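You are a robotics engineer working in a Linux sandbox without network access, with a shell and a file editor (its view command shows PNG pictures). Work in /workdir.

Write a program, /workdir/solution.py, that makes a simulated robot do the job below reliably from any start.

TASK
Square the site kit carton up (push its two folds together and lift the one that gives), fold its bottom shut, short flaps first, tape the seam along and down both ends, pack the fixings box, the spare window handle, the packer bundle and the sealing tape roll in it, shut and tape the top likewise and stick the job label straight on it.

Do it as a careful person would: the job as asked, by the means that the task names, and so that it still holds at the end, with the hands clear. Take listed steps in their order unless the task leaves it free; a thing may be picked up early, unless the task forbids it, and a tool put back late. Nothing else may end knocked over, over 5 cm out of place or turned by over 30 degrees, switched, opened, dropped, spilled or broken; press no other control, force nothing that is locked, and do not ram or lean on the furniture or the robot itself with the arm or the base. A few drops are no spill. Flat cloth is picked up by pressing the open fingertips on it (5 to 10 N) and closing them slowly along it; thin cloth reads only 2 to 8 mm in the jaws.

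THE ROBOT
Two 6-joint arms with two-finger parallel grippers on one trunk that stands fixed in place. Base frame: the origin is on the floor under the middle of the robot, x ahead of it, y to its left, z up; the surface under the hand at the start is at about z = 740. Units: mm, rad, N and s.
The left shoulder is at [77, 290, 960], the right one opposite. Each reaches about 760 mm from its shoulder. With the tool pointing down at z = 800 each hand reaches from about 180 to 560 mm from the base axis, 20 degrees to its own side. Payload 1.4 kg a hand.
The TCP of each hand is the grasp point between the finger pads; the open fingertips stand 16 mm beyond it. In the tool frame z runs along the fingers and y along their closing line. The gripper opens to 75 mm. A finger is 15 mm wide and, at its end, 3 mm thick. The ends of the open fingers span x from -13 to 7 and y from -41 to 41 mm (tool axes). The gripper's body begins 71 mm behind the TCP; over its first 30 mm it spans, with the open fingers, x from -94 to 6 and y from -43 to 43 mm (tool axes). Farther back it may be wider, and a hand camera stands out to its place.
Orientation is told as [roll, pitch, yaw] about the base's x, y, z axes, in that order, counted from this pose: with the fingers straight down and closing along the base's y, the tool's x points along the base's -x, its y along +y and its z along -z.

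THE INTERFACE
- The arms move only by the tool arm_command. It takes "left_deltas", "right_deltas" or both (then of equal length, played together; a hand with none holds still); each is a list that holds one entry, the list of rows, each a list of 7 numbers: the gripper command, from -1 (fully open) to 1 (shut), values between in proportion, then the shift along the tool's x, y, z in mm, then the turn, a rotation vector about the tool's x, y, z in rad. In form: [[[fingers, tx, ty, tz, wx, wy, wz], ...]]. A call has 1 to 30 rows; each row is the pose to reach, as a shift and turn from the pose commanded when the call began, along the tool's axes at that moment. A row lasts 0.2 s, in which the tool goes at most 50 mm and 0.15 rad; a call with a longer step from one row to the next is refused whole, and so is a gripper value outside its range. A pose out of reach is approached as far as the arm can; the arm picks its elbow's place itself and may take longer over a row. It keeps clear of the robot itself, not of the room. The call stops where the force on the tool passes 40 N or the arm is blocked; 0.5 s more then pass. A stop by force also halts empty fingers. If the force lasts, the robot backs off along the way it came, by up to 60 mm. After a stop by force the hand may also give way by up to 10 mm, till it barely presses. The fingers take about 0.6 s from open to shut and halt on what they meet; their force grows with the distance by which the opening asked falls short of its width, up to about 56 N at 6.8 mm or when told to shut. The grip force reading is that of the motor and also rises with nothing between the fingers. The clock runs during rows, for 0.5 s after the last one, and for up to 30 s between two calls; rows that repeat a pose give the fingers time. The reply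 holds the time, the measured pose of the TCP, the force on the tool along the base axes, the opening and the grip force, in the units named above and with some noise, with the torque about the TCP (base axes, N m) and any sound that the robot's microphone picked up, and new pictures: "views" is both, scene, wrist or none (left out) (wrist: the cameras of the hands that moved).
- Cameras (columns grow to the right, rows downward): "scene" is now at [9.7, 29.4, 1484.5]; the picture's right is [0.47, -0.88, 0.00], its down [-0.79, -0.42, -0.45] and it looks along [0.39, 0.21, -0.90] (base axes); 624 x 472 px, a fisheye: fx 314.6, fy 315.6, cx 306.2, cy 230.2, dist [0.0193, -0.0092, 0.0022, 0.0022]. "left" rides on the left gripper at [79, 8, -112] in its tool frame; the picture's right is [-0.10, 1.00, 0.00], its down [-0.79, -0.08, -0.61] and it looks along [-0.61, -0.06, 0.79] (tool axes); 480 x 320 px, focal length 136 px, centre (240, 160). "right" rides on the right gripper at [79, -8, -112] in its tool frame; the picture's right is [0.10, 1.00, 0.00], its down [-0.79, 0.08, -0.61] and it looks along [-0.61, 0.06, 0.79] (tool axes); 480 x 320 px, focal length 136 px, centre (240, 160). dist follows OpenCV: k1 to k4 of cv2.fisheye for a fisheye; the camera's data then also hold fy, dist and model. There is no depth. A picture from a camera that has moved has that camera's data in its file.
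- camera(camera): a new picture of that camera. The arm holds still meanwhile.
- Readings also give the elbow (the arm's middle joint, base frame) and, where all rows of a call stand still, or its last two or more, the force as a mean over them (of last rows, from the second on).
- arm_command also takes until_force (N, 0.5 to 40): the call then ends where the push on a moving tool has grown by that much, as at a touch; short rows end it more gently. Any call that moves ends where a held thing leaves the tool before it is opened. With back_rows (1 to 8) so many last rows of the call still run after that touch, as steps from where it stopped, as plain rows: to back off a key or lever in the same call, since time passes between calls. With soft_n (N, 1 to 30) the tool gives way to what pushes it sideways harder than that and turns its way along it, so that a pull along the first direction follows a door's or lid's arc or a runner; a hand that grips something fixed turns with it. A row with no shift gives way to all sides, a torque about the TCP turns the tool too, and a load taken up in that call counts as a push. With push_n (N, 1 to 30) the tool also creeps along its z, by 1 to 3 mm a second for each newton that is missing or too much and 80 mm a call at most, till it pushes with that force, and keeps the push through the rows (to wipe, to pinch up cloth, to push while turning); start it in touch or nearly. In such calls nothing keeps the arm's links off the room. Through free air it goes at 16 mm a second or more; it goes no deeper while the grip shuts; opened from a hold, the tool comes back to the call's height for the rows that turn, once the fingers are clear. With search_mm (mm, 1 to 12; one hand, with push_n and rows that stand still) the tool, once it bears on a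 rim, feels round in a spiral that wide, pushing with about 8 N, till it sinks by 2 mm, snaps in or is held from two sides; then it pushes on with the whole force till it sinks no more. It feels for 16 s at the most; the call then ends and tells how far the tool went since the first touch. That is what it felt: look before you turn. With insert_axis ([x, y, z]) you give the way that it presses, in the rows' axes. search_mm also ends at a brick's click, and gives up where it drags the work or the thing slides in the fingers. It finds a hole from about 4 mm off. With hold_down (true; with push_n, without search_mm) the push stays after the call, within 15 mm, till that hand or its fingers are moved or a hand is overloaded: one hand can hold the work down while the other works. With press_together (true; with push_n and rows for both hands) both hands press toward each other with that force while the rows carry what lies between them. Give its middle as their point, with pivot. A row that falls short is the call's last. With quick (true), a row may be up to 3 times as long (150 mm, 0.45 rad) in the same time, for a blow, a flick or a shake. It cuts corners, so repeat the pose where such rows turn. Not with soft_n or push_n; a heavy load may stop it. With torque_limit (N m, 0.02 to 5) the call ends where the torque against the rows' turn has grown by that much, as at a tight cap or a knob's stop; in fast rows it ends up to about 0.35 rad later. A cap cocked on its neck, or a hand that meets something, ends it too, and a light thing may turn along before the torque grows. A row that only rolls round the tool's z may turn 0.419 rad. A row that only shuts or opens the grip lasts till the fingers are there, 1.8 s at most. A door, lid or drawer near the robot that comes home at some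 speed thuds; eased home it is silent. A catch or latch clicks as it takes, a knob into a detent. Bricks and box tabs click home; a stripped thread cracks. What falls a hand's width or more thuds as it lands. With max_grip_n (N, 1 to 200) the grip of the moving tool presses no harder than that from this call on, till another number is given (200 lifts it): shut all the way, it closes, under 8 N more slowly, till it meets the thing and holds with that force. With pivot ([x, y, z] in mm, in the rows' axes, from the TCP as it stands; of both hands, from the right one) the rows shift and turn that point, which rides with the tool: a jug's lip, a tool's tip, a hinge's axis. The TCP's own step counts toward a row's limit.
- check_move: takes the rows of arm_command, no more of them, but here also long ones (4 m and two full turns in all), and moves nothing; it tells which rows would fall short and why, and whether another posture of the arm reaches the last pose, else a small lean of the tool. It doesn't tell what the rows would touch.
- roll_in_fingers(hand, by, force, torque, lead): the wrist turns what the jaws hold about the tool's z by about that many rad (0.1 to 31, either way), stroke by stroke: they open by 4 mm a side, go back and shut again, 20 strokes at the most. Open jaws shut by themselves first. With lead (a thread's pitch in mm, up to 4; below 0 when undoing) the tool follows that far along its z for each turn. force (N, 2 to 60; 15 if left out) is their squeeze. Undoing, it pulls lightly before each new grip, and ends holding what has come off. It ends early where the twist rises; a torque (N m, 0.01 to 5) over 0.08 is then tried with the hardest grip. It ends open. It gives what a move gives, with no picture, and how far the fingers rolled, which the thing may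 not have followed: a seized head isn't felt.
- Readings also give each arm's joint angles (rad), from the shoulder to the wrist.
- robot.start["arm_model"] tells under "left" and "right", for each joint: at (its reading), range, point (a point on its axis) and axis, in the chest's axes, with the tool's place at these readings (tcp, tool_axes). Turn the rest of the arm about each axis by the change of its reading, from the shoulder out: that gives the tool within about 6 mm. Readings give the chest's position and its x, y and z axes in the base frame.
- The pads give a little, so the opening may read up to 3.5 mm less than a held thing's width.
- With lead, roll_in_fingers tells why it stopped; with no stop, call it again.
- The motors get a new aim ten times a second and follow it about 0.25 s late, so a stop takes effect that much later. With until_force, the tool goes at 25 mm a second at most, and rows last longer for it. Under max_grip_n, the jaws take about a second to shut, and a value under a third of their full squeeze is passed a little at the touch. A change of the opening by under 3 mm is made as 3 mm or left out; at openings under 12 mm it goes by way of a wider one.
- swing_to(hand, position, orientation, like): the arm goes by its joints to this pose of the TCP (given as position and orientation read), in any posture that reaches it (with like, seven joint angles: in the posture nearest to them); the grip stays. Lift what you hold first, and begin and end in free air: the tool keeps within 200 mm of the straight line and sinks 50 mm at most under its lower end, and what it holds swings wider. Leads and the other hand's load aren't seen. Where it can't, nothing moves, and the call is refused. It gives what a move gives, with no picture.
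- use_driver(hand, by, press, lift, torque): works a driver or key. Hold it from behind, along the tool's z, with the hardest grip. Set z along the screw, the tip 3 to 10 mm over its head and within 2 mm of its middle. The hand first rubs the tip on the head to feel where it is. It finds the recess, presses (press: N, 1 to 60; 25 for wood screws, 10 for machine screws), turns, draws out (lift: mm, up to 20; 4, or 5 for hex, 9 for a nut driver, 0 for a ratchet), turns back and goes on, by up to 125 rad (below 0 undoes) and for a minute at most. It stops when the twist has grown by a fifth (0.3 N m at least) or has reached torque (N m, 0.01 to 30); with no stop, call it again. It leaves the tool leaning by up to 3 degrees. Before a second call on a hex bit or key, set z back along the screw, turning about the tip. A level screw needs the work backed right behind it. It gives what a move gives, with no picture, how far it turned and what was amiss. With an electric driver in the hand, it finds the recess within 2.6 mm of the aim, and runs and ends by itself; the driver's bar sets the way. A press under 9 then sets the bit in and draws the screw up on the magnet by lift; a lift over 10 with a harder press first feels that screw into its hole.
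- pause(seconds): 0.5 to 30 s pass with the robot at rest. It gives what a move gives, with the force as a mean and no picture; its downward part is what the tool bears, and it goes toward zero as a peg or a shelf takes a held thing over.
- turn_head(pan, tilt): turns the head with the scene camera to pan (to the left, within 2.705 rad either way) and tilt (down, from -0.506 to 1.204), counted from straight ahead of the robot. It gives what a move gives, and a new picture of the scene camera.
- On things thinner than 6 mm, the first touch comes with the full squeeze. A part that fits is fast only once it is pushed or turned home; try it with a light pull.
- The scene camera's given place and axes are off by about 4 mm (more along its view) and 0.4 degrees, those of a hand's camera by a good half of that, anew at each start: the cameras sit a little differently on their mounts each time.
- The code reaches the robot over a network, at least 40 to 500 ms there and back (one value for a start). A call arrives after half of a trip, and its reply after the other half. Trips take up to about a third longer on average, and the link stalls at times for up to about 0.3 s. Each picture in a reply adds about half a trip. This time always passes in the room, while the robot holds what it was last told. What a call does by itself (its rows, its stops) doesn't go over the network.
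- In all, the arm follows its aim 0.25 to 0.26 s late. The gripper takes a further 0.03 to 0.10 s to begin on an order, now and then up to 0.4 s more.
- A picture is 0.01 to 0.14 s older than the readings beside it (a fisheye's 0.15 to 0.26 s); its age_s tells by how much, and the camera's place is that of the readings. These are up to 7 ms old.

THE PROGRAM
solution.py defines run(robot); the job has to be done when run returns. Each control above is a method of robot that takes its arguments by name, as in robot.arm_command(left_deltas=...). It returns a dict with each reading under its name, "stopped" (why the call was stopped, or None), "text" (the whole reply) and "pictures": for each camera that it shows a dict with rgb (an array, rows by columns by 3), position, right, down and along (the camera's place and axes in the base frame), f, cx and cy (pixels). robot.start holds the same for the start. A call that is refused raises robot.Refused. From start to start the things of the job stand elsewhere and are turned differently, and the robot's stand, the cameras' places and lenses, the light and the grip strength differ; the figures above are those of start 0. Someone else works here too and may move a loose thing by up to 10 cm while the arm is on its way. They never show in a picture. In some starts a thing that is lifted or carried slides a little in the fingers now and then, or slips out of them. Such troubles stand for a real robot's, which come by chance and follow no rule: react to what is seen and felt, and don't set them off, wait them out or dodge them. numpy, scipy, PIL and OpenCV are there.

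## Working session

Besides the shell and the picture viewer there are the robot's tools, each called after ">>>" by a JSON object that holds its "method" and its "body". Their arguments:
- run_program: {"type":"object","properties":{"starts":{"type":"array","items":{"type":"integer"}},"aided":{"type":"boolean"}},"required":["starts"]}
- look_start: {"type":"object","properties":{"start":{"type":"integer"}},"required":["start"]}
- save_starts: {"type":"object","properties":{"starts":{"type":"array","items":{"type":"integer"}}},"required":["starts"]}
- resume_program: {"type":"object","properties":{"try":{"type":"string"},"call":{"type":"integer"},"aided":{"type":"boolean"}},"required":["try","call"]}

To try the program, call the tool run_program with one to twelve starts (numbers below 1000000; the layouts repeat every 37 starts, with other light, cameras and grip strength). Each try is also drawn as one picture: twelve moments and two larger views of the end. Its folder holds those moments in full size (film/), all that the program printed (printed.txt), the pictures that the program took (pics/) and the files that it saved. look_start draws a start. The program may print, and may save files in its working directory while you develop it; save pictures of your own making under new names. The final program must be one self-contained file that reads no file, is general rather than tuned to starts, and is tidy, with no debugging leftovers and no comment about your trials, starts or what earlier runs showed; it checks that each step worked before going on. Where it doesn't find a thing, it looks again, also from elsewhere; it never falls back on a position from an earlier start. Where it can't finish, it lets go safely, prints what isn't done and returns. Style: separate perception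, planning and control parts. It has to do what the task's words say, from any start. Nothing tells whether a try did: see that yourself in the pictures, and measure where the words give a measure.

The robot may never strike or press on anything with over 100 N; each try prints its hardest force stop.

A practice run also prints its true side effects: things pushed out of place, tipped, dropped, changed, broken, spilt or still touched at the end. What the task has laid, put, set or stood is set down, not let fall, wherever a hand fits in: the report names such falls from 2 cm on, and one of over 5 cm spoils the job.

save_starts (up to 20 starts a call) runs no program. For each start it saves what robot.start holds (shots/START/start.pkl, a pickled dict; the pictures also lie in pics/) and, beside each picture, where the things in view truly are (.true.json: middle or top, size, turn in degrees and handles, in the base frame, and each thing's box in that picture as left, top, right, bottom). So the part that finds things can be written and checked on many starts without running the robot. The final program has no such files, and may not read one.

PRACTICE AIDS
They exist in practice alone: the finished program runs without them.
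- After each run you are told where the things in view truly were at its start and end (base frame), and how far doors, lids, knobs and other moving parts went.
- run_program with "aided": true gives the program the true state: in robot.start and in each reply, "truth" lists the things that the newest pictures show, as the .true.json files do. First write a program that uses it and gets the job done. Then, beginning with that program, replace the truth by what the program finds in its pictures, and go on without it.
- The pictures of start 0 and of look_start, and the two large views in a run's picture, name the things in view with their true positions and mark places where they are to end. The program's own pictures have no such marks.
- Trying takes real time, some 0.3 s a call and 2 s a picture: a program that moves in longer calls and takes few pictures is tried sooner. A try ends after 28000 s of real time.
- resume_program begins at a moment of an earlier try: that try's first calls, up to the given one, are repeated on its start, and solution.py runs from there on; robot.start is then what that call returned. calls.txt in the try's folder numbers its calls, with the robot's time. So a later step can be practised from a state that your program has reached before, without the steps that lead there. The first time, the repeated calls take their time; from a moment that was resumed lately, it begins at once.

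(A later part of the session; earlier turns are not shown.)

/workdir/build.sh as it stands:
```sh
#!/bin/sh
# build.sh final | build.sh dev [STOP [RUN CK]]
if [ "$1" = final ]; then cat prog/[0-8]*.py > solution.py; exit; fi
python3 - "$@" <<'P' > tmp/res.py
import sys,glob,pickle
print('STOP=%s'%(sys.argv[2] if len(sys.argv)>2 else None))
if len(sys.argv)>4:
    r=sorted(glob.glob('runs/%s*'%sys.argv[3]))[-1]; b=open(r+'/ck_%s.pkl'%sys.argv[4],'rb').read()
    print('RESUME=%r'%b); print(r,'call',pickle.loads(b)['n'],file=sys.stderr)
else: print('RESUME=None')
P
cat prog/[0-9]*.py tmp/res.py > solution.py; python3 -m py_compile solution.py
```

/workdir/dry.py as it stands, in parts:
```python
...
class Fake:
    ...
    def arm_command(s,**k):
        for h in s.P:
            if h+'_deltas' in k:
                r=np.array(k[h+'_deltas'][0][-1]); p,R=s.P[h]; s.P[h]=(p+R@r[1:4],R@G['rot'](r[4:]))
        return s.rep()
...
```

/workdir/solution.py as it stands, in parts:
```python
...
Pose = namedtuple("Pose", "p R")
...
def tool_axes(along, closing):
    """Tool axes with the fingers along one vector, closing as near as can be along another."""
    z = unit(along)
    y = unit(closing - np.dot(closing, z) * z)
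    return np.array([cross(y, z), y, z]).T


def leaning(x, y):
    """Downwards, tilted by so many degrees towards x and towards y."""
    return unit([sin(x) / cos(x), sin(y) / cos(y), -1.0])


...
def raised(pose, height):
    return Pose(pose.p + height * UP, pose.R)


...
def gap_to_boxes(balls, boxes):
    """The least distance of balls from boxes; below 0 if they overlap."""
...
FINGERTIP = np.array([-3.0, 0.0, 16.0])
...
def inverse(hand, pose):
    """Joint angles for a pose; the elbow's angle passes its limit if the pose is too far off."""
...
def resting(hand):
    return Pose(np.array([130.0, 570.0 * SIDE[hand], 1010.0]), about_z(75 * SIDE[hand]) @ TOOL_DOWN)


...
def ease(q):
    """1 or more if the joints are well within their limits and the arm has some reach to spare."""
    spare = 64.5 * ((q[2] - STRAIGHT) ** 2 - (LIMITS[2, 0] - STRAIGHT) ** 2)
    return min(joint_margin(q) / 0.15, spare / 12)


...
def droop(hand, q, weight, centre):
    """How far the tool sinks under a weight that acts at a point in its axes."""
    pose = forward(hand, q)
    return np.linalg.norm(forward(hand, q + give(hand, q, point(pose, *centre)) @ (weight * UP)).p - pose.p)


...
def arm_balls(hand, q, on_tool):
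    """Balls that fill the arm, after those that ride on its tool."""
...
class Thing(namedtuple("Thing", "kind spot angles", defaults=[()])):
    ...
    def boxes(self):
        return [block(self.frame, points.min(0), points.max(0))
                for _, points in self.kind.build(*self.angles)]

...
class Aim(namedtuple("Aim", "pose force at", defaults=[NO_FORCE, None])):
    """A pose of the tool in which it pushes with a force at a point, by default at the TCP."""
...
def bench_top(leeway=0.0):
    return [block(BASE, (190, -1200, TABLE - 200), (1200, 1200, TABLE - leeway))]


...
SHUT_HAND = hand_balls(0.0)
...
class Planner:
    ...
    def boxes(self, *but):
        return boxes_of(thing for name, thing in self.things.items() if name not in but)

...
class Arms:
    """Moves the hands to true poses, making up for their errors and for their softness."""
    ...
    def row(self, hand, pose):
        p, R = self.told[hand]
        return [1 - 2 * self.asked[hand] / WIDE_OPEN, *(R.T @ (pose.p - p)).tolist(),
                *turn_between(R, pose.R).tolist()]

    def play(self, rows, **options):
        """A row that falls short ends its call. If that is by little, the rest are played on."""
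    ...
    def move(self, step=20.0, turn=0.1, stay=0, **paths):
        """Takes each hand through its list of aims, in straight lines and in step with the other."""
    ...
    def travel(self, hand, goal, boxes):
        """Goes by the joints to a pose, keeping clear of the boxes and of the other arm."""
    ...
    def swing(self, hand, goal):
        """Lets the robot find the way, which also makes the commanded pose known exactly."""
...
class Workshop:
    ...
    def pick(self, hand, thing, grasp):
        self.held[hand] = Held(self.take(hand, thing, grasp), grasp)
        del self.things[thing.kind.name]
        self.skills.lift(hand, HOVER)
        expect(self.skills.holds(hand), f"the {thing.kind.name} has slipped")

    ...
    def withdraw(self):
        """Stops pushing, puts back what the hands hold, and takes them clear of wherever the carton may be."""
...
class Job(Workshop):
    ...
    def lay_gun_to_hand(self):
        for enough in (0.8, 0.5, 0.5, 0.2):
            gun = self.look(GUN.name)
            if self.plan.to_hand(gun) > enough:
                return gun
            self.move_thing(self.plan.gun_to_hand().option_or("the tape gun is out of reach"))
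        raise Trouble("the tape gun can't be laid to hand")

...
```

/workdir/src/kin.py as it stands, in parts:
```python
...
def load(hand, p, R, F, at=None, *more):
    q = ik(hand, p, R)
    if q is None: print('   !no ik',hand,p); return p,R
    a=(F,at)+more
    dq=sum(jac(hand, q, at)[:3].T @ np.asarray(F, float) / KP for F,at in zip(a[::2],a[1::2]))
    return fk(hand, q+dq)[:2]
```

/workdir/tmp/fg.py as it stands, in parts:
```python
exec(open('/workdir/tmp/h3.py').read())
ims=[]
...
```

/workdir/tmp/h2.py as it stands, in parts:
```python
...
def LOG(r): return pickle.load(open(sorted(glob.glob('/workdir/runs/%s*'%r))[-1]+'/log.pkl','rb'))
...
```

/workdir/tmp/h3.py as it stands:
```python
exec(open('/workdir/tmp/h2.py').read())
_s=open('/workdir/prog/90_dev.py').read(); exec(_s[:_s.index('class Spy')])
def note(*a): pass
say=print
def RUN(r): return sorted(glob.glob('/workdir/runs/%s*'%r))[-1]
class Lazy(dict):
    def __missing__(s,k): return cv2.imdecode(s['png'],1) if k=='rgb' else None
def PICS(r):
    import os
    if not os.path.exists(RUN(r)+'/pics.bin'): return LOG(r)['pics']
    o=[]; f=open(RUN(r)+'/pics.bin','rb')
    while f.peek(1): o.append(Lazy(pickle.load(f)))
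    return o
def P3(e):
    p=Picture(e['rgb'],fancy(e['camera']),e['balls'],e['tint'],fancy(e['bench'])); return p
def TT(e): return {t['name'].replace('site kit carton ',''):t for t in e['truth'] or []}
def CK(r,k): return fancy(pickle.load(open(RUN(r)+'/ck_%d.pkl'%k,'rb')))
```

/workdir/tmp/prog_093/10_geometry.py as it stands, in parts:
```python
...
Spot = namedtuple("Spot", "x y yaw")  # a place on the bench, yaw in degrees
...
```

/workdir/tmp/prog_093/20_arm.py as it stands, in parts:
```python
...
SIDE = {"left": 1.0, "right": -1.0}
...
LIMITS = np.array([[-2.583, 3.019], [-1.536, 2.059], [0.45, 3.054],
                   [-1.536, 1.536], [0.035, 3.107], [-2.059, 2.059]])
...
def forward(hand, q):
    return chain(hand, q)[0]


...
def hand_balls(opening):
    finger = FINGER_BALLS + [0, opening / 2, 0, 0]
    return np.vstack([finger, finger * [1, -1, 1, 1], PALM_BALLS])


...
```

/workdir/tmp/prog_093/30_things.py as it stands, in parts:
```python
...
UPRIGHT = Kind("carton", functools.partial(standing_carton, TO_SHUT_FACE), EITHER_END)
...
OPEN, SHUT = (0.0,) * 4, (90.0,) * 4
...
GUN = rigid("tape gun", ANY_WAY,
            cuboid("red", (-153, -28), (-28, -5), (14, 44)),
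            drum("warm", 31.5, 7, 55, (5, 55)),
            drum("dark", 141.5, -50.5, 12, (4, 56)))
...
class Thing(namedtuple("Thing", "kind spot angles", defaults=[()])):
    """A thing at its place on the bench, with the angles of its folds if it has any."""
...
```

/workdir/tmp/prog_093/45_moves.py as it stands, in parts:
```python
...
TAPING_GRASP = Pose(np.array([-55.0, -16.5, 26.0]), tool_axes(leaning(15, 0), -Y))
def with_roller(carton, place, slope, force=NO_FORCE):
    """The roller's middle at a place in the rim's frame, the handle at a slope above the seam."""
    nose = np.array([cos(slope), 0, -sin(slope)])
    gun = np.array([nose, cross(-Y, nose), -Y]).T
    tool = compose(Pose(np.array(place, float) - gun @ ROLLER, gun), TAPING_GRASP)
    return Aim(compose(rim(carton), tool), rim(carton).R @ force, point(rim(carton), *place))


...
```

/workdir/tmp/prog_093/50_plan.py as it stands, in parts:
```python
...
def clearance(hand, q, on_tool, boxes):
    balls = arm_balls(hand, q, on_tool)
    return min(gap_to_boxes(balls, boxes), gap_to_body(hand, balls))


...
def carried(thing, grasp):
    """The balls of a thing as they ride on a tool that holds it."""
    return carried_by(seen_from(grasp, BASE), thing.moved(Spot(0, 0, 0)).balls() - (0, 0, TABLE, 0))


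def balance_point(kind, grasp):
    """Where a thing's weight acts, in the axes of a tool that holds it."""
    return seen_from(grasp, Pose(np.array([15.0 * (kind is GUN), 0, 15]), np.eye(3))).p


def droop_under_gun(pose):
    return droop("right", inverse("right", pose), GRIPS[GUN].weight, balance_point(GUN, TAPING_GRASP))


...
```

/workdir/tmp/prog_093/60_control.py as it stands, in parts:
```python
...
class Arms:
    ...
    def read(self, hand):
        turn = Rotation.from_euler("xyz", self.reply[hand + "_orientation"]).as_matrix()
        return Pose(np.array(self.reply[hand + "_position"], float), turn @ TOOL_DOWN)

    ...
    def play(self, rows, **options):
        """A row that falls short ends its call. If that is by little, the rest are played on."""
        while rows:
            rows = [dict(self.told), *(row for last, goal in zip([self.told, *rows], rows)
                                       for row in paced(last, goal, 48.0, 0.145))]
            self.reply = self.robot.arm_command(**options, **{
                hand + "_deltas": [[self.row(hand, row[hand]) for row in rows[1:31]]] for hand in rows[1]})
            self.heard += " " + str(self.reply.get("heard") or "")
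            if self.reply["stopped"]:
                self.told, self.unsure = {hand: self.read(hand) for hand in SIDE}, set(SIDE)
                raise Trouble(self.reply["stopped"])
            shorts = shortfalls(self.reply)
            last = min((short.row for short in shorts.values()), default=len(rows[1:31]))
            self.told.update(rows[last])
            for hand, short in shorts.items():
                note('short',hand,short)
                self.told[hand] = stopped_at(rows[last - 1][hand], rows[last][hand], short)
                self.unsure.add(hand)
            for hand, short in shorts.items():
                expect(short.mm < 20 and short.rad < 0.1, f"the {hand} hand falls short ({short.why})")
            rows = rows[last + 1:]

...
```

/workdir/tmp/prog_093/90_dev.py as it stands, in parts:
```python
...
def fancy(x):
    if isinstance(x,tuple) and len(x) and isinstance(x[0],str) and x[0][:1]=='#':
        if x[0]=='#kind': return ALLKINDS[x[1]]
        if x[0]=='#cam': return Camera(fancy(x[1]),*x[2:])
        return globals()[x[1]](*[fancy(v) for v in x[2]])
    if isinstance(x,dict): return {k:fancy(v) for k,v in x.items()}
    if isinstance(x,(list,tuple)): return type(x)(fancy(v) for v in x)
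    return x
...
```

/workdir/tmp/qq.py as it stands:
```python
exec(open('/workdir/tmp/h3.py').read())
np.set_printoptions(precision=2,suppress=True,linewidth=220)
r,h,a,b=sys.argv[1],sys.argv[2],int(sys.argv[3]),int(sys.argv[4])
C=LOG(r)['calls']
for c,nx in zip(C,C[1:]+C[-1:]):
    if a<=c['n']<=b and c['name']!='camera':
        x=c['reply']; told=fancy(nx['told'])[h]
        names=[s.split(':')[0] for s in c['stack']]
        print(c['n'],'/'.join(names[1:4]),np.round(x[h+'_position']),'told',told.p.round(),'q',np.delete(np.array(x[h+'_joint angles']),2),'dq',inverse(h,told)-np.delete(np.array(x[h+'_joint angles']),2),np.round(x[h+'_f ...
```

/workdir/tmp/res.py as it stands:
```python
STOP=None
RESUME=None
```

```bash
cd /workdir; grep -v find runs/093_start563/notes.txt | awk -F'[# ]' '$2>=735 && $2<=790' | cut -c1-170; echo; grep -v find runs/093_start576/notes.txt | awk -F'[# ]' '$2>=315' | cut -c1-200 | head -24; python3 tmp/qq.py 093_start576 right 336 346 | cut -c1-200
```

```text
#735 follow {'left': [-14.0, 10.0, -11.0]}
#736 slid [-1.7  1.6  0. ]
#741 tape [  80.  -132.5  -40.    85. ] [0. 0. 0.] miss [0.7 0.6 1.8] 
#749 felt [0. 1. 0.] -3.99
#750 tape [  80.  -127.5  -40.    85. ] [0. 0. 0.] miss [1.7 4.5 0.3] 
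#751 tape [  80.  -127.5   30.    85. ] [0. 0. 0.] miss [-4.  -2.8 -6.6] 
#754 tape [85.  0. 20. 85.] [0. 0. 0.] miss [2.7 1.8 9.2] 
#763 felt [-0. -0. -1.] 7.34
#764 tape [85.  0. 15. 85.] [0. 0. 0.] miss [ -2.9  -4.2 -14.4] 
#765 tape [150.5   0.   15.   85. ] [0. 0. 0.] miss [-5.8 -3.6  4.5] 
#768 tape [150.5   0.  -60.   88. ] [0. 0. 0.] miss [ 0.7 -0.1 -0.1] 
#776 felt [-1. -0. -0.] -3.60
#777 tape [125.5   0.  -60.   88. ] [-2. -0. -0.] miss [-1.6  1.   5.2] 
#778 tape [125.5   0.  -60.   88. ] [-4.5 -0.  -0. ] miss [-4.7  1.9  4.8] rip
#779 tape [125.5   0.  -60.   88. ] [-7. -0. -0.] miss [-8.6  3.1  4.6] 
#780 tape [125.5   0.  -50.   88. ] [-7. -0. -0.] miss [-8.5  2.9 -4.7] 
#781 tape [125.5   0.  -40.   88. ] [-7. -0. -0.] miss [ -9.2  -1.5 -13.2] 
#782 tape [125.5   0.  -32.   88. ] [-7. -0. -0.] miss [ -9.3  -3.3 -11.2] rip
#784 tape [125.5   0.  -25.   88. ] [-7. -0. -0.] miss [-9.2 -3.6 -5.7] rip
#785 tape [125.5   0.  -20.   88. ] [-7. -0. -0.] miss [-8.9 -3.6 -2.2] 
#786 tape [125.5   0.  -20.   88. ] [-3. -0. -0.] miss [-4.6 -4.9  1.2] 
#787 TROUBLE stopped in row 10 (right hand): the arm was blocked; the commanded pose is now the measured one
#790 resync left [ 0.5 -1.6  1.4 -4.   1.1  1.2]

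#315 set 21.80 [-4.7  0.1  2.7]
#319 look [('leaf', [779.0, -120.0, 6.0]), ('cart', [417.0, -42.0, -19.0]), ('labe', [567.0, 186.0, 15.0]), ('seal', [279.0, 342.0, 0.0]), ('fixi', [386.0, 402.0, 8.0]), ('pack', [423.0, 261.0, -2.0])
#320 look [('leaf', [779.0, -120.0, 6.0]), ('cart', [417.0, -42.0, -19.0]), ('labe', [567.0, 186.0, 15.0]), ('seal', [279.0, 342.0, 0.0]), ('fixi', [386.0, 402.0, 8.0]), ('pack', [423.0, 261.0, -2.0])
#323 confirm tape gun right [5.2 3.5 1.7] 0.73 130
#331 grip tape gun 21.80 [1.7 0.6 0.5]
#336 confirm carton [ 1.3 -0.4  0.2] [88.  88.  54.7 54.1] 0.89 131
#338 follow {'left': [-11.0, 5.0, -7.0]}
#341 TROUBLE stopped in row 13 (right hand): the held thing left the tool; the commanded pose is now the measured one
#343 resync left [ 0.7 -1.7  0.6 -4.1  2.1  0.6]
#345 resync right [-0.  0. -0.  0. -0. -0.]
#352 look [('leaf', [779.0, -120.0, 6.0]), ('cart', [424.0, -47.0, -19.0]), ('labe', [566.0, 186.0, 15.0]), ('seal', [279.0, 342.0, 0.0]), ('fixi', [386.0, 402.0, 8.0]), ('pack', [423.0, 261.0, -2.0])
#354 taped 0.05 0.00 [88.  88.  54.7 54.2]
#359 TROUBLE the tape gun is not seen
#366 look [('leaf', [779.0, -120.0, 6.0]), ('cart', [424.0, -46.0, -19.0]), ('labe', [566.0, 186.0, 15.0]), ('seal', [279.0, 342.0, 0.0]), ('fixi', [385.0, 402.0, 9.0]), ('pack', [423.0, 261.0, -2.0])
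#368 taped 0.10 0.00 [88.  88.  54.6 54.3]
#373 TROUBLE the tape gun is not seen
#380 look [('leaf', [779.0, -120.0, 6.0]), ('cart', [424.0, -46.0, -19.0]), ('labe', [566.0, 186.0, 15.0]), ('seal', [279.0, 342.0, 0.0]), ('fixi', [385.0, 402.0, 8.0]), ('pack', [423.0, 262.0, -2.0])
#382 taped 0.14 0.00 [88.  88.  54.8 54.5]
#387 TROUBLE the tape gun is not seen
#387 FAILED in 6 tape the bottom Trouble('the tape gun is not seen')
#387 Traceback (most recent call last):
<run_path>.Trouble: the tape gun is not seen
337 move/follow/follow [ 456. -579.  812.] told [ 468. -574.  841.] q [-0.79  0.96  1.15  1.03  1.32  1.58] dq [ 0.   -0.04 -0.01  0.02 -0.07  0.01] [ 0.  0. -4.] 21.8 
338 move/follow/follow [ 456. -579.  812.] told [ 468. -574.  841.] q [-0.79  0.96  1.15  1.03  1.32  1.58] dq [ 0.   -0.04 -0.01  0.02 -0.07  0.01] [-0. -0. -5.] 21.8 
340 move/travel/find_carton [ 502. -329. 1037.] told [ 499. -319. 1062.] q [-0.36  0.43  1.31  0.93  0.69  0.02] dq [ 0.   -0.04 -0.01 -0.01 -0.06  0.02] [ 2. -2. -4.] 21.8 
341 move/travel/find_carton [ 476. -232. 1141.] told [ 476. -232. 1141.] q [-0.18  0.18  1.37  0.84  0.4  -0.63] dq [-0. -0.  0. -0. -0.  0.] [-0.  0.  0.] 0.0 stopped in row 13 (right hand)
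342 withdraw/attempt/run [ 476. -232. 1141.] told [ 476. -232. 1141.] q [-0.18  0.18  1.37  0.84  0.4  -0.63] dq [-0. -0.  0. -0. -0.  0.] [1. 0. 0.] 0.0 
343 move/back_off/withdraw [ 476. -232. 1141.] told [ 476. -232. 1141.] q [-0.18  0.18  1.37  0.84  0.4  -0.63] dq [-0. -0.  0. -0. -0.  0.] [-0.  1. -0.] 0.0 
344 travel/rest/withdraw [ 476. -232. 1141.] told [ 476. -232. 1141.] q [-0.18  0.18  1.37  0.84  0.4  -0.63] dq [-0. -0.  0. -0. -0.  0.] [ 0. -1.  0.] 0.0 
345 move/travel/rest [ 476. -232. 1141.] told [ 476. -232. 1141.] q [-0.18  0.18  1.37  0.84  0.4  -0.63] dq [-0. -0.  0. -0. -0.  0.] [-0. -0.  0.] 0.0 
346 travel/rest/withdraw [ 476. -232. 1141.] told [ 476. -231. 1141.] q [-0.18  0.18  1.37  0.84  0.4  -0.63] dq [-0. -0.  0. -0. -0.  0.] [ 0.  0. -1.] 0.0 
```

View /workdir/runs/093_start576/film.png

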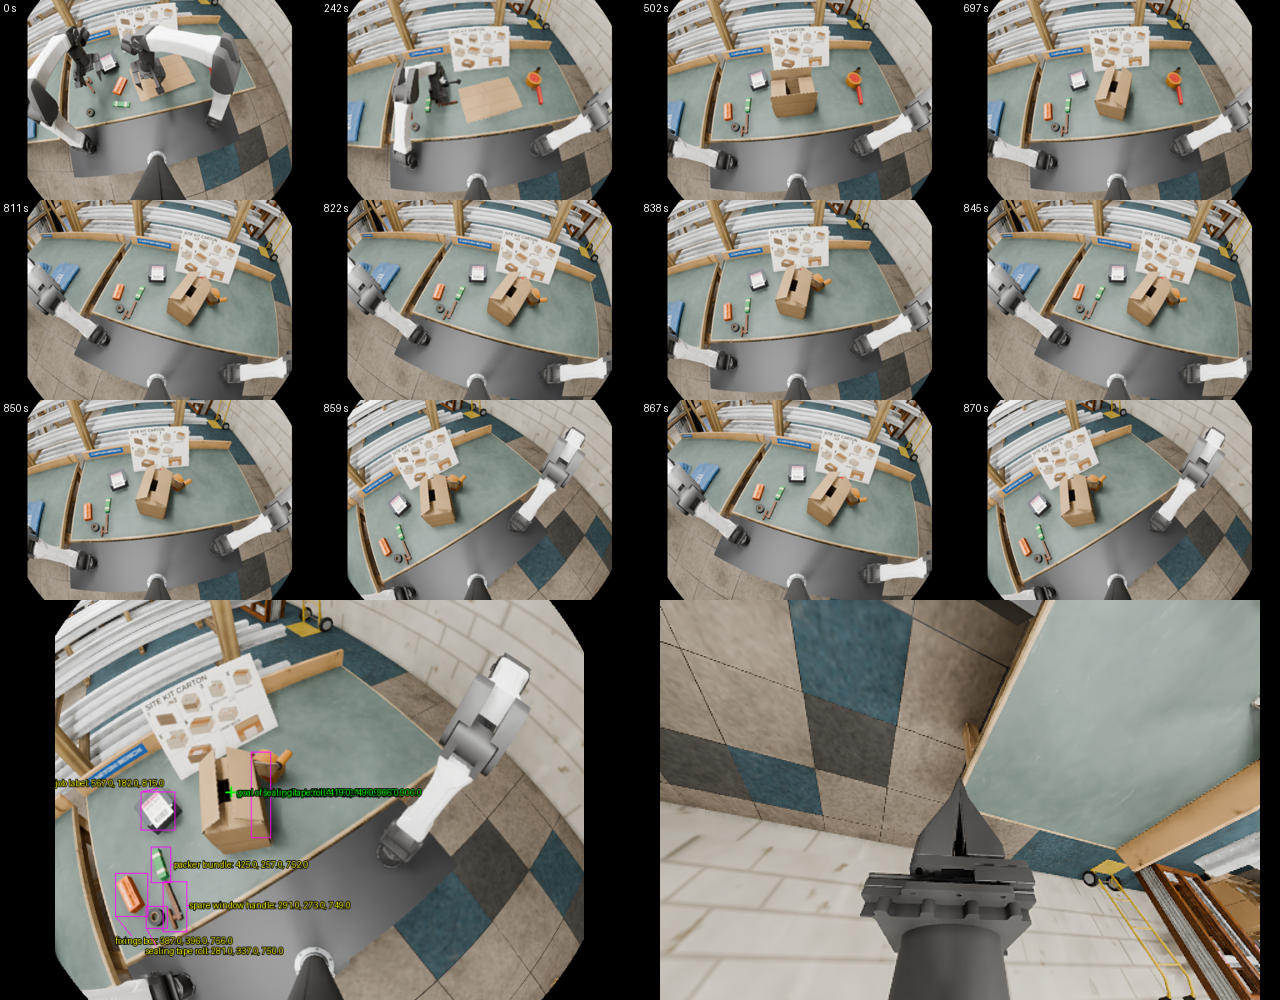

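```bash
cd /workdir; python3 tmp/qq.py 093_start563 right 783 788 | cut -c1-210; python3 tmp/qq.py 093_start563 right 875 876 | cut -c1-210; grep -v find runs/093_start563/notes.txt | awk -F'[# ]' '$2>=700' | grep "look\|shift" | cut -c1-130 | head -20; echo; grep -v find runs/092_start526/notes.txt | awk -F'[# ]' '$2>=960 && $2<=975' | cut -c1-150;  python3 tmp/qq.py 092_start526 right 966 972 | cut -c1-210; grep -n "def taping_spot" -B32 -A22 prog/50_plan.py
```

```text
784 move/settle/go [ 548.   66. 1032.] told [ 493.   91. 1058.] q [ 0.47  0.61  1.4  -0.14  0.82 -0.25] dq [ 0.04 -0.05 -0.02  0.09 -0.16  0.15] [ 7. -2. -6.] 21.9 
785 move/settle/go [ 549.   67. 1040.] told [ 493.   93. 1067.] q [ 0.47  0.6   1.36 -0.1   0.82 -0.25] dq [ 0.04 -0.04 -0.02  0.08 -0.16  0.15] [ 6. -3. -7.] 21.9 
786 move/settle/go [ 551.   65. 1044.] told [ 528.   83. 1088.] q [ 0.47  0.6   1.34 -0.08  0.83 -0.26] dq [ 0.03 -0.04 -0.03 -0.02 -0.08  0.07] [ 2. -2. -6.] 21.9 
787 move/settle/go [ 548.   67. 1053.] told [ 548.   67. 1053.] q [ 0.48  0.59  1.29  0.02  0.86 -0.28] dq [-0.  0. -0.  0.  0. -0.] [ 1. -0. -2.] 21.9 stopped in row 10 (right hand)
788 withdraw/attempt/run [ 548.   67. 1053.] told [ 548.   67. 1053.] q [ 0.48  0.59  1.29  0.02  0.86 -0.28] dq [-0.  0. -0.  0. -0. -0.] [ 2.  0. -2.] 21.9 
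875 move/settle/go [ 549.   67. 1043.] told [ 525.   84. 1089.] q [ 0.47  0.6   1.35 -0.09  0.83 -0.26] dq [ 0.02 -0.05 -0.03 -0.02 -0.08  0.07] [ 2. -1. -6.] 21.9 
876 move/settle/go [ 545.   68. 1053.] told [ 545.   68. 1053.] q [ 0.48  0.58  1.31  0.    0.86 -0.27] dq [-0.  0. -0.  0. -0. -0.] [ 0. -0. -3.] 21.9 stopped in row 10 (right hand)
#715 look [('leaf', [795.0, -362.0, -6.0]), ('cart', [417.0, 117.0, -18.0]), ('labe', [545.0, -74.0, -13.0]), ('tape', [356.0, -69
#717 look [('leaf', [795.0, -362.0, -6.0]), ('cart', [417.0, 117.0, -18.0]), ('labe', [545.0, -74.0, -13.0]), ('tape', [356.0, -69
#718 look [('leaf', [795.0, -362.0, -6.0]), ('cart', [417.0, 117.0, -18.0]), ('labe', [545.0, -74.0, -13.0]), ('tape', [356.0, -69
#804 look [('leaf', [795.0, -362.0, -6.0]), ('cart', [415.0, 117.0, -19.0]), ('labe', [545.0, -74.0, -13.0]), ('tape', [350.0, -69
#806 look [('leaf', [795.0, -362.0, -6.0]), ('cart', [415.0, 117.0, -19.0]), ('labe', [545.0, -74.0, -13.0]), ('tape', [348.0, -69
#807 look [('leaf', [795.0, -362.0, -6.0]), ('cart', [415.0, 117.0, -19.0]), ('labe', [545.0, -74.0, -13.0]), ('tape', [348.0, -69
#893 look [('leaf', [795.0, -362.0, -6.0]), ('cart', [413.0, 118.0, -19.0]), ('labe', [545.0, -74.0, -13.0]), ('tape', [343.0, -68
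#895 look [('leaf', [795.0, -362.0, -6.0]), ('cart', [413.0, 118.0, -19.0]), ('labe', [545.0, -74.0, -13.0]), ('tape', [341.0, -68
#896 look [('leaf', [795.0, -362.0, -6.0]), ('cart', [413.0, 118.0, -19.0]), ('labe', [545.0, -74.0, -13.0]), ('tape', [341.0, -68
#980 look [('leaf', [795.0, -362.0, -6.0]), ('cart', [406.0, 120.0, -19.0]), ('labe', [545.0, -74.0, -13.0]), ('tape', [336.0, -68
#982 look [('leaf', [795.0, -362.0, -6.0]), ('cart', [406.0, 120.0, -19.0]), ('labe', [545.0, -74.0, -13.0]), ('tape', [335.0, -68
#983 look [('leaf', [795.0, -362.0, -6.0]), ('cart', [406.0, 120.0, -19.0]), ('labe', [545.0, -74.0, -13.0]), ('tape', [334.0, -68

#960 tape [ 5.5  0.   0.  61.7] [-0. -0. -7.] miss [-1.7  0.9  0.2] F [-0.2 -0.1 -6.2] rip
#961 tape [-19.5   0.    0.   53.9] [-0. -0. -7.] miss [ 0.3 -0.1  0.5] F [-1.4 -1.8 -4.7] rip
#962 tape [-44.5   0.    0.   46.2] [-0. -0. -7.] miss [-5.8 -3.7  0.7] F [-0.4 -0.5 -5.5] rip
#963 tape [-69.5   0.    0.   43. ] [-0. -0. -7.] miss [ 0.2 -1.3  0.9] F [-0.5 -0.4 -6. ] rip
#965 tape [-83.5   0.    0.   43. ] [-0. -0. -7.] miss [-1.  -2.3  1. ] F [-0.2 -0.2 -6.6] rip
#966 tape [-92.5   0.    0.   43. ] [-0. -0. -7.] miss [ 2.5 -1.5  1.3] F [-0.6 -0.4 -6.5] 
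#967 tape [-99.5   0.    0.   43. ] [-0. -0. -7.] miss [ 2.1 -0.9  1.2] F [-0.6 -0.3 -6.7] rip
#968 tape [-99.5   0.    0.   43. ] [-0. -0. -3.] miss [ 1.4 -0.1  2.7] F [-0.5 -0.1 -3.1] 
#969 tape [-99.5   0.    0.   43. ] [-0. -0. -0.] miss [-1.4  4.5  7. ] F [-0.1 -0.  -0.9] 
#970 tape [-136.5    0.     2.    43. ] [0. 0. 0.] miss [-3.8  4.6  4.8] F [-0.5 -1.  -0.2] 
#974 tape [-145.5    0.   -20.    43. ] [0. 0. 0.] miss [-1.   1.7  0.4] F [-0.1 -0.4 -0.8] 
966 move/settle/go [ 209.  186. 1023.] told [ 200.  190. 1005.] q [ 1.46  0.22  2.16 -0.68  1.98 -0.74] dq [ 0.01  0.03 -0.    0.02 -0.02  0.05] [ 0. -2.  1.] 21.8 
967 move/settle/go [ 201.  190. 1022.] told [ 193.  194. 1005.] q [ 1.48  0.23  2.15 -0.68  2.   -0.74] dq [ 0.01  0.02 -0.    0.02 -0.02  0.06] [ 1. -0.  2.] 21.8 
968 move/settle/go [ 200.  191. 1024.] told [ 196.  199. 1043.] q [ 1.49  0.23  2.14 -0.68  2.01 -0.74] dq [ 0.01 -0.   -0.02 -0.05 -0.01  0.01] [ 1. -2. -1.] 21.8 
969 move/settle/go [ 198.  193. 1029.] told [ 198.  200. 1070.] q [ 1.49  0.23  2.13 -0.69  2.01 -0.75] dq [ 0.   -0.02 -0.03 -0.09  0.01 -0.03] [ 1. -1. -4.] 21.8 
970 move/settle/go [ 161.  203. 1029.] told [ 162.  209. 1064.] q [ 1.58  0.25  2.1  -0.67  2.09 -0.72] dq [ 0.   -0.01 -0.03 -0.08  0.02 -0.04] [ 2. -3. -4.] 21.8 
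972 move/settle/go [ 153.  208. 1011.] told [ 155.  211. 1037.] q [ 1.61  0.31  2.12 -0.76  2.11 -0.72] dq [ 0.   -0.01 -0.01 -0.09  0.02 -0.03] [ 0.  0. -3.] 21.8 
582-                                        [carton.moved(spot)]), key=lambda choice: choice.merit)
583-        halfway = between(carton.spot, spot, 0.5)
584-        by_ends = carton.spot.yaw < -50 and carton.kind is not ON_END
585-        if best.merit < 0.5:
586-            stops = self.carton_spots((-38, -46, -54) if by_ends else (halfway.yaw, -3), halfway)[:160]
587-            best = max(best, self.shift(carton, functools.partial(carrying, by_ends=by_ends),
588-                                        map(carton.moved, stops), lambda stop: [straight(stop).merit]),
589-                       key=lambda choice: choice.merit)
590-        return best
591-
592-    def short_flap_merits(self, carton):
593-        yield self.standing_room(carton, inside=68.0)
594-        yield merit(short_flap_paths(carton), self.around("carton"))
595-
596-    def crease(self, carton, side):
597-        def merits(crease):
598-            ways = (0, 55), (0, 0), (CREASED, 0), (CREASE_REST, 55)
599-            yield merit({crease.hand: [creasing(crease, carton, *way) for way in ways]}, self.around("carton"))
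600-
601-        hands = ("right", "left")[::side]
602-        return choose((Crease(hand, side, turn) for turn in (20, 35, 50) for hand in hands), merits)
603-
604-    def folding_spot(self, carton):
605-        def merits(there):
606-            yield from self.short_flap_merits(there)
607-            if there is not carton and carton.kind is UPSIDE_DOWN:
608-                yield self.by_flap(carton, there).merit
609-
610-        if carton.kind is UPRIGHT:
611-            return self.spot_for(carton, merits, self.carton_spots((-14, -19, -24), ALONG))
612-        return self.spot_for(carton, merits, self.carton_spots((-80, -90, -98), ACROSS))
613-
614:    def taping_spot(self, carton):
615-        gun = np.vstack([carried(Thing(GUN, carton.spot), TAPING_GRASP), hand_balls(GRIPS[GUN].width)])
616-
617-        def merits(carton):
618-            paths = taping_paths(carton)
619-            yield self.standing_room(carton, inside=80.0)
620-            yield (66 - droop_under_gun(paths["right"][0].pose)) / 14  # more would overtax the arm
621-            yield merit(long_flap_paths(carton), self.around("carton"))
622-            yield merit(paths, self.around("carton", GUN.name), gun, 18)
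623-            yield from (self.crease(carton, side).merit for side in uncreased(carton))
624-
625-        return self.spot_for(carton, merits, self.carton_spots((-7, -14, -19, -24, -30), ALONG))
626-
627-    def packing_spot(self, carton):
628-        def merits(carton):
629-            yield self.standing_room(carton, 40, 62.0)
630-            yield from packing_merits(carton)
631-
632-        return self.spot_for(carton, merits, self.carton_spots((-20,), carton.spot))
633-
634-    def spot_aside(self, carton):
635-        def merits(there):
636-            yield ramp(-there.spot.y, 20, 100)
```

```bash
cd /workdir; python3 - <<'E'
exec(open('/workdir/tmp/h3.py').read())
np.set_printoptions(precision=0,suppress=True,linewidth=200)
import collections
D=collections.defaultdict(list); big=[]
for d in sorted(glob.glob('runs/09[23]_*')):
    C=[c for c in LOG(d[5:])['calls'] if c['name']!='camera']
    for c,nx in zip(C,C[1:]):
        if c['name']!='arm_command' or c['reply']['stopped']: continue
        nm=[s.split(':')[0] for s in c['stack']]
        for h in SIDE:
            lag=np.linalg.norm(fancy(nx['told'])[h].p-c['reply'][h+'_position']); F=np.linalg.norm(c['reply'][h+'_force'])
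            if h=='right' and 'go' in nm: D[c['stack'][nm.index('go')+1] if nm[nm.index('go')+1]!='lean' else 'lean'].append(lag)
            if lag>64: big.append((lag,F,h,nm[2],nm[3]))
for k,v in D.items(): print(k,len(v),np.percentile(v,[10,50,90,100]))
B=np.array([b[:2] for b in big])
for lo,hi in ((0,6),(6,7),(7,8),(8,9),(9,10),(10,12),(12,15),(15,40)):
    s=[b for b in big if lo<=b[1]<hi]
    if s: print(lo,hi,len(s),[(round(b[0]),b[2][0],b[4]) for b in sorted(s)[-3:]])
E
```

```text
go:3234 1319 [12. 29. 53. 69.]
go:3266 1353 [13. 31. 54. 68.]
0 6 15 [(69, 'r', 'grip'), (69, 'r', 'grip'), (81, 'l', 'follow')]
6 7 16 [(83, 'l', 'follow'), (86, 'l', 'follow'), (87, 'l', 'follow')]
7 8 24 [(81, 'l', 'follow'), (81, 'l', 'follow'), (82, 'l', 'follow')]
8 9 28 [(82, 'l', 'follow'), (85, 'l', 'follow'), (88, 'l', 'follow')]
9 10 44 [(85, 'l', 'follow'), (86, 'l', 'follow'), (87, 'l', 'follow')]
10 12 49 [(87, 'l', 'follow'), (88, 'l', 'follow'), (88, 'l', 'follow')]
12 15 80 [(113, 'l', 'feel'), (113, 'l', 'go'), (113, 'l', 'go')]
15 40 4365 [(117, 'l', 'feel'), (117, 'l', 'follow'), (124, 'r', 'follow')]
```

```bash
cd /workdir; cat > tmp/exp_block.py <<'E'
def note(*a): pass
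def run(robot):
    np.set_printoptions(precision=1,suppress=True,linewidth=170)
    A=Arms(robot); h='right'
    A.swing('left',resting('left'))
    R=tool_axes(leaning(52,0),Y); top=Pose(np.array([560.,-330,775]),R)
    def reset():
        A.swing(h,raised(top,60)); A.move(8,stay=1,right=[Aim(top)])
    def go(name,zs,xs=None):
        rows=[A.row(h,raised(top,-z)) for z in zs]
        r=A.reply=robot.arm_command(right_deltas=[rows])
        print(name,'| stopped:',(r['stopped'] or '')[:48],'| pos',np.array(r['right_position'])-top.p,'F',r['right_force'],'lag',round(r['right_position'][2]-top.p[2]+zs[-1]))
        if r['stopped']: A.told[h]=A.read(h)
        else: A.told[h]=raised(top,-zs[-1])
        return r['stopped']
    def up():
        p=A.read(h); A.play([{h:raised(p,100)}])
    for name,tail in (('plain',[0,0]),('back1',[-1,-1]),('back3',[-3,-3]),('back3 one',[0,0,-3]),('back8',[-8,-8])):
        reset(); z=0
        for goal in (60,84,96,108,120,132):
            zs=list(np.arange(z+6,goal+1,6.0)); zs+=[goal+t for t in tail]; z=goal
            if go('%s %d'%(name,goal),zs):
                r=A.reply=robot.arm_command(right_deltas=[[A.row(h,A.told[h])]*4]); print('   still',np.array(r['right_position'])-top.p,r['right_force'])
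                break
        up()
    reset(); go('long',list(np.arange(6,133,6.0))+[132]*6); up()
    reset(); go('long back',list(np.arange(6,133,6.0))+[129]*6); up()
E
cat prog/[0-6]*.py tmp/exp_block.py > solution.py; grep -n "def leaning" -A6 prog/*.py | head -12; grep -n "def tool_axes" -A8 prog/*.py | head -12; python3 - <<'E'
exec(open('/workdir/tmp/h3.py').read())
R=tool_axes(leaning(52,0),Y); top=Pose(np.array([560.,-330,775]),R)
for z in (60,0,-132):
    q=inverse('right',raised(top,z)); print(q, ease(q), gap_to_boxes(arm_balls('right',q,SHUT_HAND),bench_top()), droop('right',q,5,FINGERTIP))
print(R)
import json
print([ (t['name'],t.get('middle')) for t in json.load(open(glob.glob('/workdir/shots/10/pics/*scene*.true.json')[0])).get('things',[]) if 'flap' not in t['name']])
E
```

```text
prog/10_geometry.py:73:def leaning(x, y):
prog/10_geometry.py-74-    """Downwards, tilted by so many degrees towards x and towards y."""
prog/10_geometry.py-75-    return unit([sin(x) / cos(x), sin(y) / cos(y), -1.0])
prog/10_geometry.py-76-
prog/10_geometry.py-77-
prog/10_geometry.py-78-def pose_of(spot, z=TABLE):
prog/10_geometry.py-79-    return Pose(np.array([spot.x, spot.y, z]), about_z(spot.yaw))
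prog/10_geometry.py:66:def tool_axes(along, closing):
prog/10_geometry.py-67-    """Tool axes with the fingers along one vector, closing as near as can be along another."""
prog/10_geometry.py-68-    z = unit(along)
prog/10_geometry.py-69-    y = unit(closing - np.dot(closing, z) * z)
prog/10_geometry.py-70-    return np.array([cross(y, z), y, z]).T
prog/10_geometry.py-71-
prog/10_geometry.py-72-
prog/10_geometry.py-73-def leaning(x, y):
prog/10_geometry.py-74-    """Downwards, tilted by so many degrees towards x and towards y."""
[-0.1  0.5  2.  -0.3  1.5 -0. ] 6.860580445091363 81.95840921447416 46.76710182594846
[-0.1  0.7  2.1 -0.5  1.5 -0. ] 6.689836155148328 21.95840921447393 46.509124966606045
[-0.1  1.2  1.9 -0.8  1.5 -0. ] 4.668131334948947 -110.04159078552607 46.474586710596505
[[-0.6  0.   0.8]
 [ 0.   1.   0. ]
 [-0.8  0.  -0.6]]
[('site kit carton', None), ('fixings box', None), ('site kit carton inside', None), ('spare window handle', None), ('packer bundle', None), ('sealing tape roll', None), ('job label', None), ('site kit carton left wall', None), ('site kit carton back wall', None), ('red tape gun', None)]
```

```bash
cd /workdir; grep -v find runs/093_start585/notes.txt | grep -m1 look | cut -c1-330; sed -i 's/\[560.,-330,775\]/[560.,-400,775]/' tmp/exp_block.py; cat prog/[0-6]*.py tmp/exp_block.py > solution.py
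```

```text
#30 look [('leaf', [863.0, -184.0, 6.0]), ('cart', [553.0, -88.0, -115.0]), ('tape', [581.0, -544.0, -4.0]), ('labe', [696.0, 178.0, -3.0]), ('fixi', [417.0, 78.0, -6.0]), ('wind', [509.0, 250.0, 171.0]), ('pack', [432.0, 178.0, -3.0]), ('seal', [547.0, 157.0, -0.0])]
```

>>> {"method": "run_program", "body": {"starts": [30]}}

```text
start 30: the program ran to its end; ended at 73 s after 39 calls; force stops 7, the hardest at 46 N; side effects: none; picture: runs/094_start30/film.png
truly, at the start (base frame, mm): fixings box middle [410.0, 75.0, 756.0], turned -6.0 degrees; site kit carton inside top [508.0, -74.0, 818.0], turned -116.0 degrees; spare window handle middle [502.0, 243.0, 749.0], turned 173.0 degrees; packer bundle middle [427.0, 175.0, 752.0], turned -3.0 degrees; sealing tape roll middle [541.0, 153.0, 750.0], turned 43.0 degrees; job label middle [690.0, 172.0, 815.0], turned -94.0 degrees; site kit carton back bottom flap middle [403.0, -190.0, 751.0], turned to 0.0 degrees (shut 90.0, open 0.0); site kit carton front bottom flap middle [468.0, -55.0, 742.0], turned to 0.0 degrees (shut 90.0, open 0.0); site kit carton back wall middle [481.0, -228.0, 751.0], turned to 178.0 degrees (shut 90.0, open 0.0); site kit carton left bottom flap middle [487.0, -25.0, 748.0], turned to 0.0 degrees (shut 90.0, open 0.0); site kit carton left wall middle [561.0, -61.0, 748.0], turned to 2.0 degrees (shut 90.0, open 0.0); site kit carton back top flap middle [559.0, -265.0, 751.0], turned to 0.0 degrees (shut 90.0, open 0.0); site kit carton left top flap middle [635.0, -96.0, 748.0], turned to 0.0 degrees (shut 90.0, open 0.0)
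truly, at the end (base frame, mm): fixings box middle [410.0, 75.0, 756.0], turned -6.0 degrees; site kit carton inside top [508.0, -74.0, 818.0], turned -116.0 degrees; spare window handle middle [502.0, 243.0, 749.0], turned 173.0 degrees; packer bundle middle [427.0, 175.0, 752.0], turned -3.0 degrees; sealing tape roll middle [541.0, 153.0, 750.0], turned 43.0 degrees; job label middle [690.0, 172.0, 815.0], turned -94.0 degrees; site kit carton right top flap middle [540.0, -295.0, 744.0], turned to -0.0 degrees (shut 90.0, open 0.0); red tape gun middle [566.0, -548.0, 769.0], turned -6.0 degrees; site kit carton back top flap middle [559.0, -265.0, 751.0], turned to 0.4 degrees (shut 90.0, open 0.0); site kit carton back wall middle [481.0, -228.0, 751.0], turned to 178.0 degrees (shut 90.0, open 0.0); site kit carton back bottom flap middle [403.0, -190.0, 751.0], turned to 0.0 degrees (shut 90.0, open 0.0); site kit carton left top flap middle [635.0, -96.0, 748.0], turned to 0.0 degrees (shut 90.0, open 0.0); leaflet middle [854.0, -192.0, 873.0], turned -89.0 degrees; site kit carton left wall middle [561.0, -61.0, 748.0], turned to 2.0 degrees (shut 90.0, open 0.0); site kit carton front bottom flap middle [468.0, -55.0, 742.0], turned to 0.0 degrees (shut 90.0, open 0.0); site kit carton left bottom flap middle [487.0, -25.0, 748.0], turned to 0.0 degrees (shut 90.0, open 0.0)
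truly, parts that move: site kit carton back bottom flap turns from 90 (shut) to 0 (open) degrees: 0 at the start, 0 to 0 on the way, 0 at the end; site kit carton front bottom flap turns from 90 (shut) to 0 (open) degrees: 0 at the start, 0 to 0 on the way, 0 at the end; site kit carton back wall turns from 90 (shut) to 0 (open) degrees: 178 at the start, 178 to 178 on the way, 178 at the end; site kit carton left bottom flap turns from 90 (shut) to 0 (open) degrees: 0 at the start, 0 to 0 on the way, 0 at the end; site kit carton left wall turns from 90 (shut) to 0 (open) degrees: 2 at the start, 2 to 2 on the way, 2 at the end; site kit carton back top flap turns from 90 (shut) to 0 (open) degrees: 0 at the start, 0 to 0.4 on the way, 0.4 at the end; site kit carton left top flap turns from 90 (shut) to 0 (open) degrees: 0 at the start, 0 to 0 on the way, 0 at the end; site kit carton right top flap turns from 90 (shut) to 0 (open) degrees: -0 at the start, -0 to -0 on the way, -0 at the end
plain 60 | stopped:  | pos [  8.9  -6.4 -24.6] F [-15.7, 3.4, 22.5] lag 35
plain 84 | stopped: stopped in row 4 (right hand): the force on the  | pos [ 10.8  -8.5 -22.2] F [0.2, 0.4, 2.0] lag 62
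   still [ 11.   -8.5 -22.1] [-0.6, -0.5, 1.8]
back1 60 | stopped:  | pos [  8.9  -6.2 -24.4] F [-15.0, 2.9, 20.7] lag 35
back1 84 | stopped: stopped in row 3 (right hand): the force on the  | pos [ 10.4  -7.6 -22.6] F [2.2, -0.6, -1.8] lag 60
   still [ 10.1  -8.  -22.1] [-2.0, -0.1, 1.4]
back3 60 | stopped:  | pos [  8.7  -6.1 -24.4] F [-13.9, 4.0, 20.2] lag 33
back3 84 | stopped: stopped in row 3 (right hand): the force on the  | pos [ 10.   -8.  -22.3] F [1.2, 0.5, 1.8] lag 59
   still [ 10.1  -8.  -22.2] [-1.1, 0.2, 2.5]
back3 one 60 | stopped:  | pos [  8.7  -6.4 -24.5] F [-14.6, 2.5, 22.0] lag 32
back3 one 84 | stopped: stopped in row 3 (right hand): the force on the  | pos [ 10.3  -8.  -22.5] F [3.6, -1.5, -1.1] lag 58
   still [ 10.   -8.2 -22.3] [-0.6, 0.3, 1.1]
back8 60 | stopped:  | pos [  9.4  -6.  -24. ] F [-11.7, 3.1, 17.8] lag 28
back8 84 | stopped: stopped in row 4 (right hand): the force on the  | pos [  9.8  -7.9 -22.3] F [0.0, 0.9, 1.3] lag 54
   still [  9.9  -7.8 -22.2] [-1.0, 0.3, 1.4]
long | stopped: stopped in row 14 (right hand): the force on the | pos [ 10.5  -8.6 -22.7] F [-0.4, 1.0, 1.9] lag 109
long back | stopped: stopped in row 13 (right hand): the force on the | pos [  9.5  -7.2 -22.4] F [-0.3, 1.6, 2.7] lag 107
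```

```bash
cd /workdir; python3 - <<'E'
exec(open('/workdir/tmp/h3.py').read())
rng=np.random.default_rng(0); cen=balance_point(GUN,TAPING_GRASP); G=carried(Thing(GUN,Spot(0,0,0)),TAPING_GRASP); on=np.vstack([G,hand_balls(22)])
best=[]
for _ in range(20000):
    q=rng.uniform(LIMITS[:,0]+.3,LIMITS[:,1]-.3); q[0]=rng.uniform(-.3,.3)
    p=forward('right',q)
    if 980<p.p[2]<1100 and 400<p.p[0]<640 and -450<p.p[1]<-150:
        d=droop('right',q,5.3,cen)
        if d>60 and clearance('right',q,on,bench_top())>100: best.append((d,q,p.p))
best.sort(key=lambda b:-b[0])
for b in best[:5]: print(round(b[0]),b[1].round(2),b[2].round())
for y in (-40,60,120):
    print(y,droop_under_gun(with_roller(Thing(UPRIGHT,Spot(417,y,-18),SHUT),(129,0,19),86).pose))
E
```

```text
75 [-0.   0.2  2.1 -0.7  1.1 -1.6] [ 595. -261. 1049.]
75 [-0.1  0.3  2.  -0.8  1.7  0.8] [ 627. -324. 1092.]
75 [-0.   0.2  1.9 -0.3  1.  -1.5] [ 598. -272. 1077.]
75 [-0.1  0.4  2.  -1.1  1.  -1.1] [ 630. -281. 1099.]
73 [-0.1  0.4  2.  -0.5  1.7  1.7] [ 628. -353. 1004.]
-40 44.00978549730346
60 53.525794010678794
120 59.3024429078091
```

```bash
cd /workdir; cat > tmp/exp_block.py <<'E'
def dev_steps(job):
    def exp():
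        A=job.arms; h='right'; robot=A.robot
        gun=job.lay_gun_to_hand(); job.pick(h,gun,TAPING_GRASP)
        goal=forward(h,np.array([-0.1,0.4,2.0,-1.0,1.0,-1.1]))
        with contextlib.suppress(Trouble): A.travel(h,goal,job.boxes())
        def go(name,base,zs):
            rows=[A.row(h,Pose(base.p+np.array(z if np.ndim(z) else (0,0,z)),base.R)) for z in zs]
            r=A.reply=robot.arm_command(right_deltas=[rows]); z=zs[-1]; last=Pose(base.p+np.array(z if np.ndim(z) else (0,0,z)),base.R)
            print(name,'|',(r['stopped'] or '')[:52],'| pos',np.array(r['right_position'])-goal.p,'F',r['right_force'],'lag',last.p-r['right_position'])
            A.told[h]=A.read(h) if r['stopped'] else last
            return r['stopped']
        up=[-24,-18,-12,-6,0]
        for name,zs in (('plain',up),('stay1',up+[0]),('stay4',up+[0]*4),('back1',up+[0,-1]),('back1 stay',up+[-1,-1]),('back3 stay',up+[-3,-3]),('back3 stay4',up+[-3]*5),('stay4 back2',up+[0]*4+[-2]),('side2',up+[(0,2,0)]*2),('side6',up+[(0,6,0)]*2)):
            A.swing(h,goal); base=A.told[h]
            go(' down',base,[-6,-12,-18,-24,-30,-30])
            if go(name,base,zs):
                go('   still',A.told[h],[0,0,0]); go('   up 12',A.told[h],[6,12,12])
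            else: go('   still',A.told[h],[0,0,0])
        A.swing(h,goal); job.withdraw()
    return [('prep',job.prepare),('exp',exp)]
TRIES=0
E
./build.sh dev; cat tmp/exp_block.py >> solution.py
```

```text
(no output)
```

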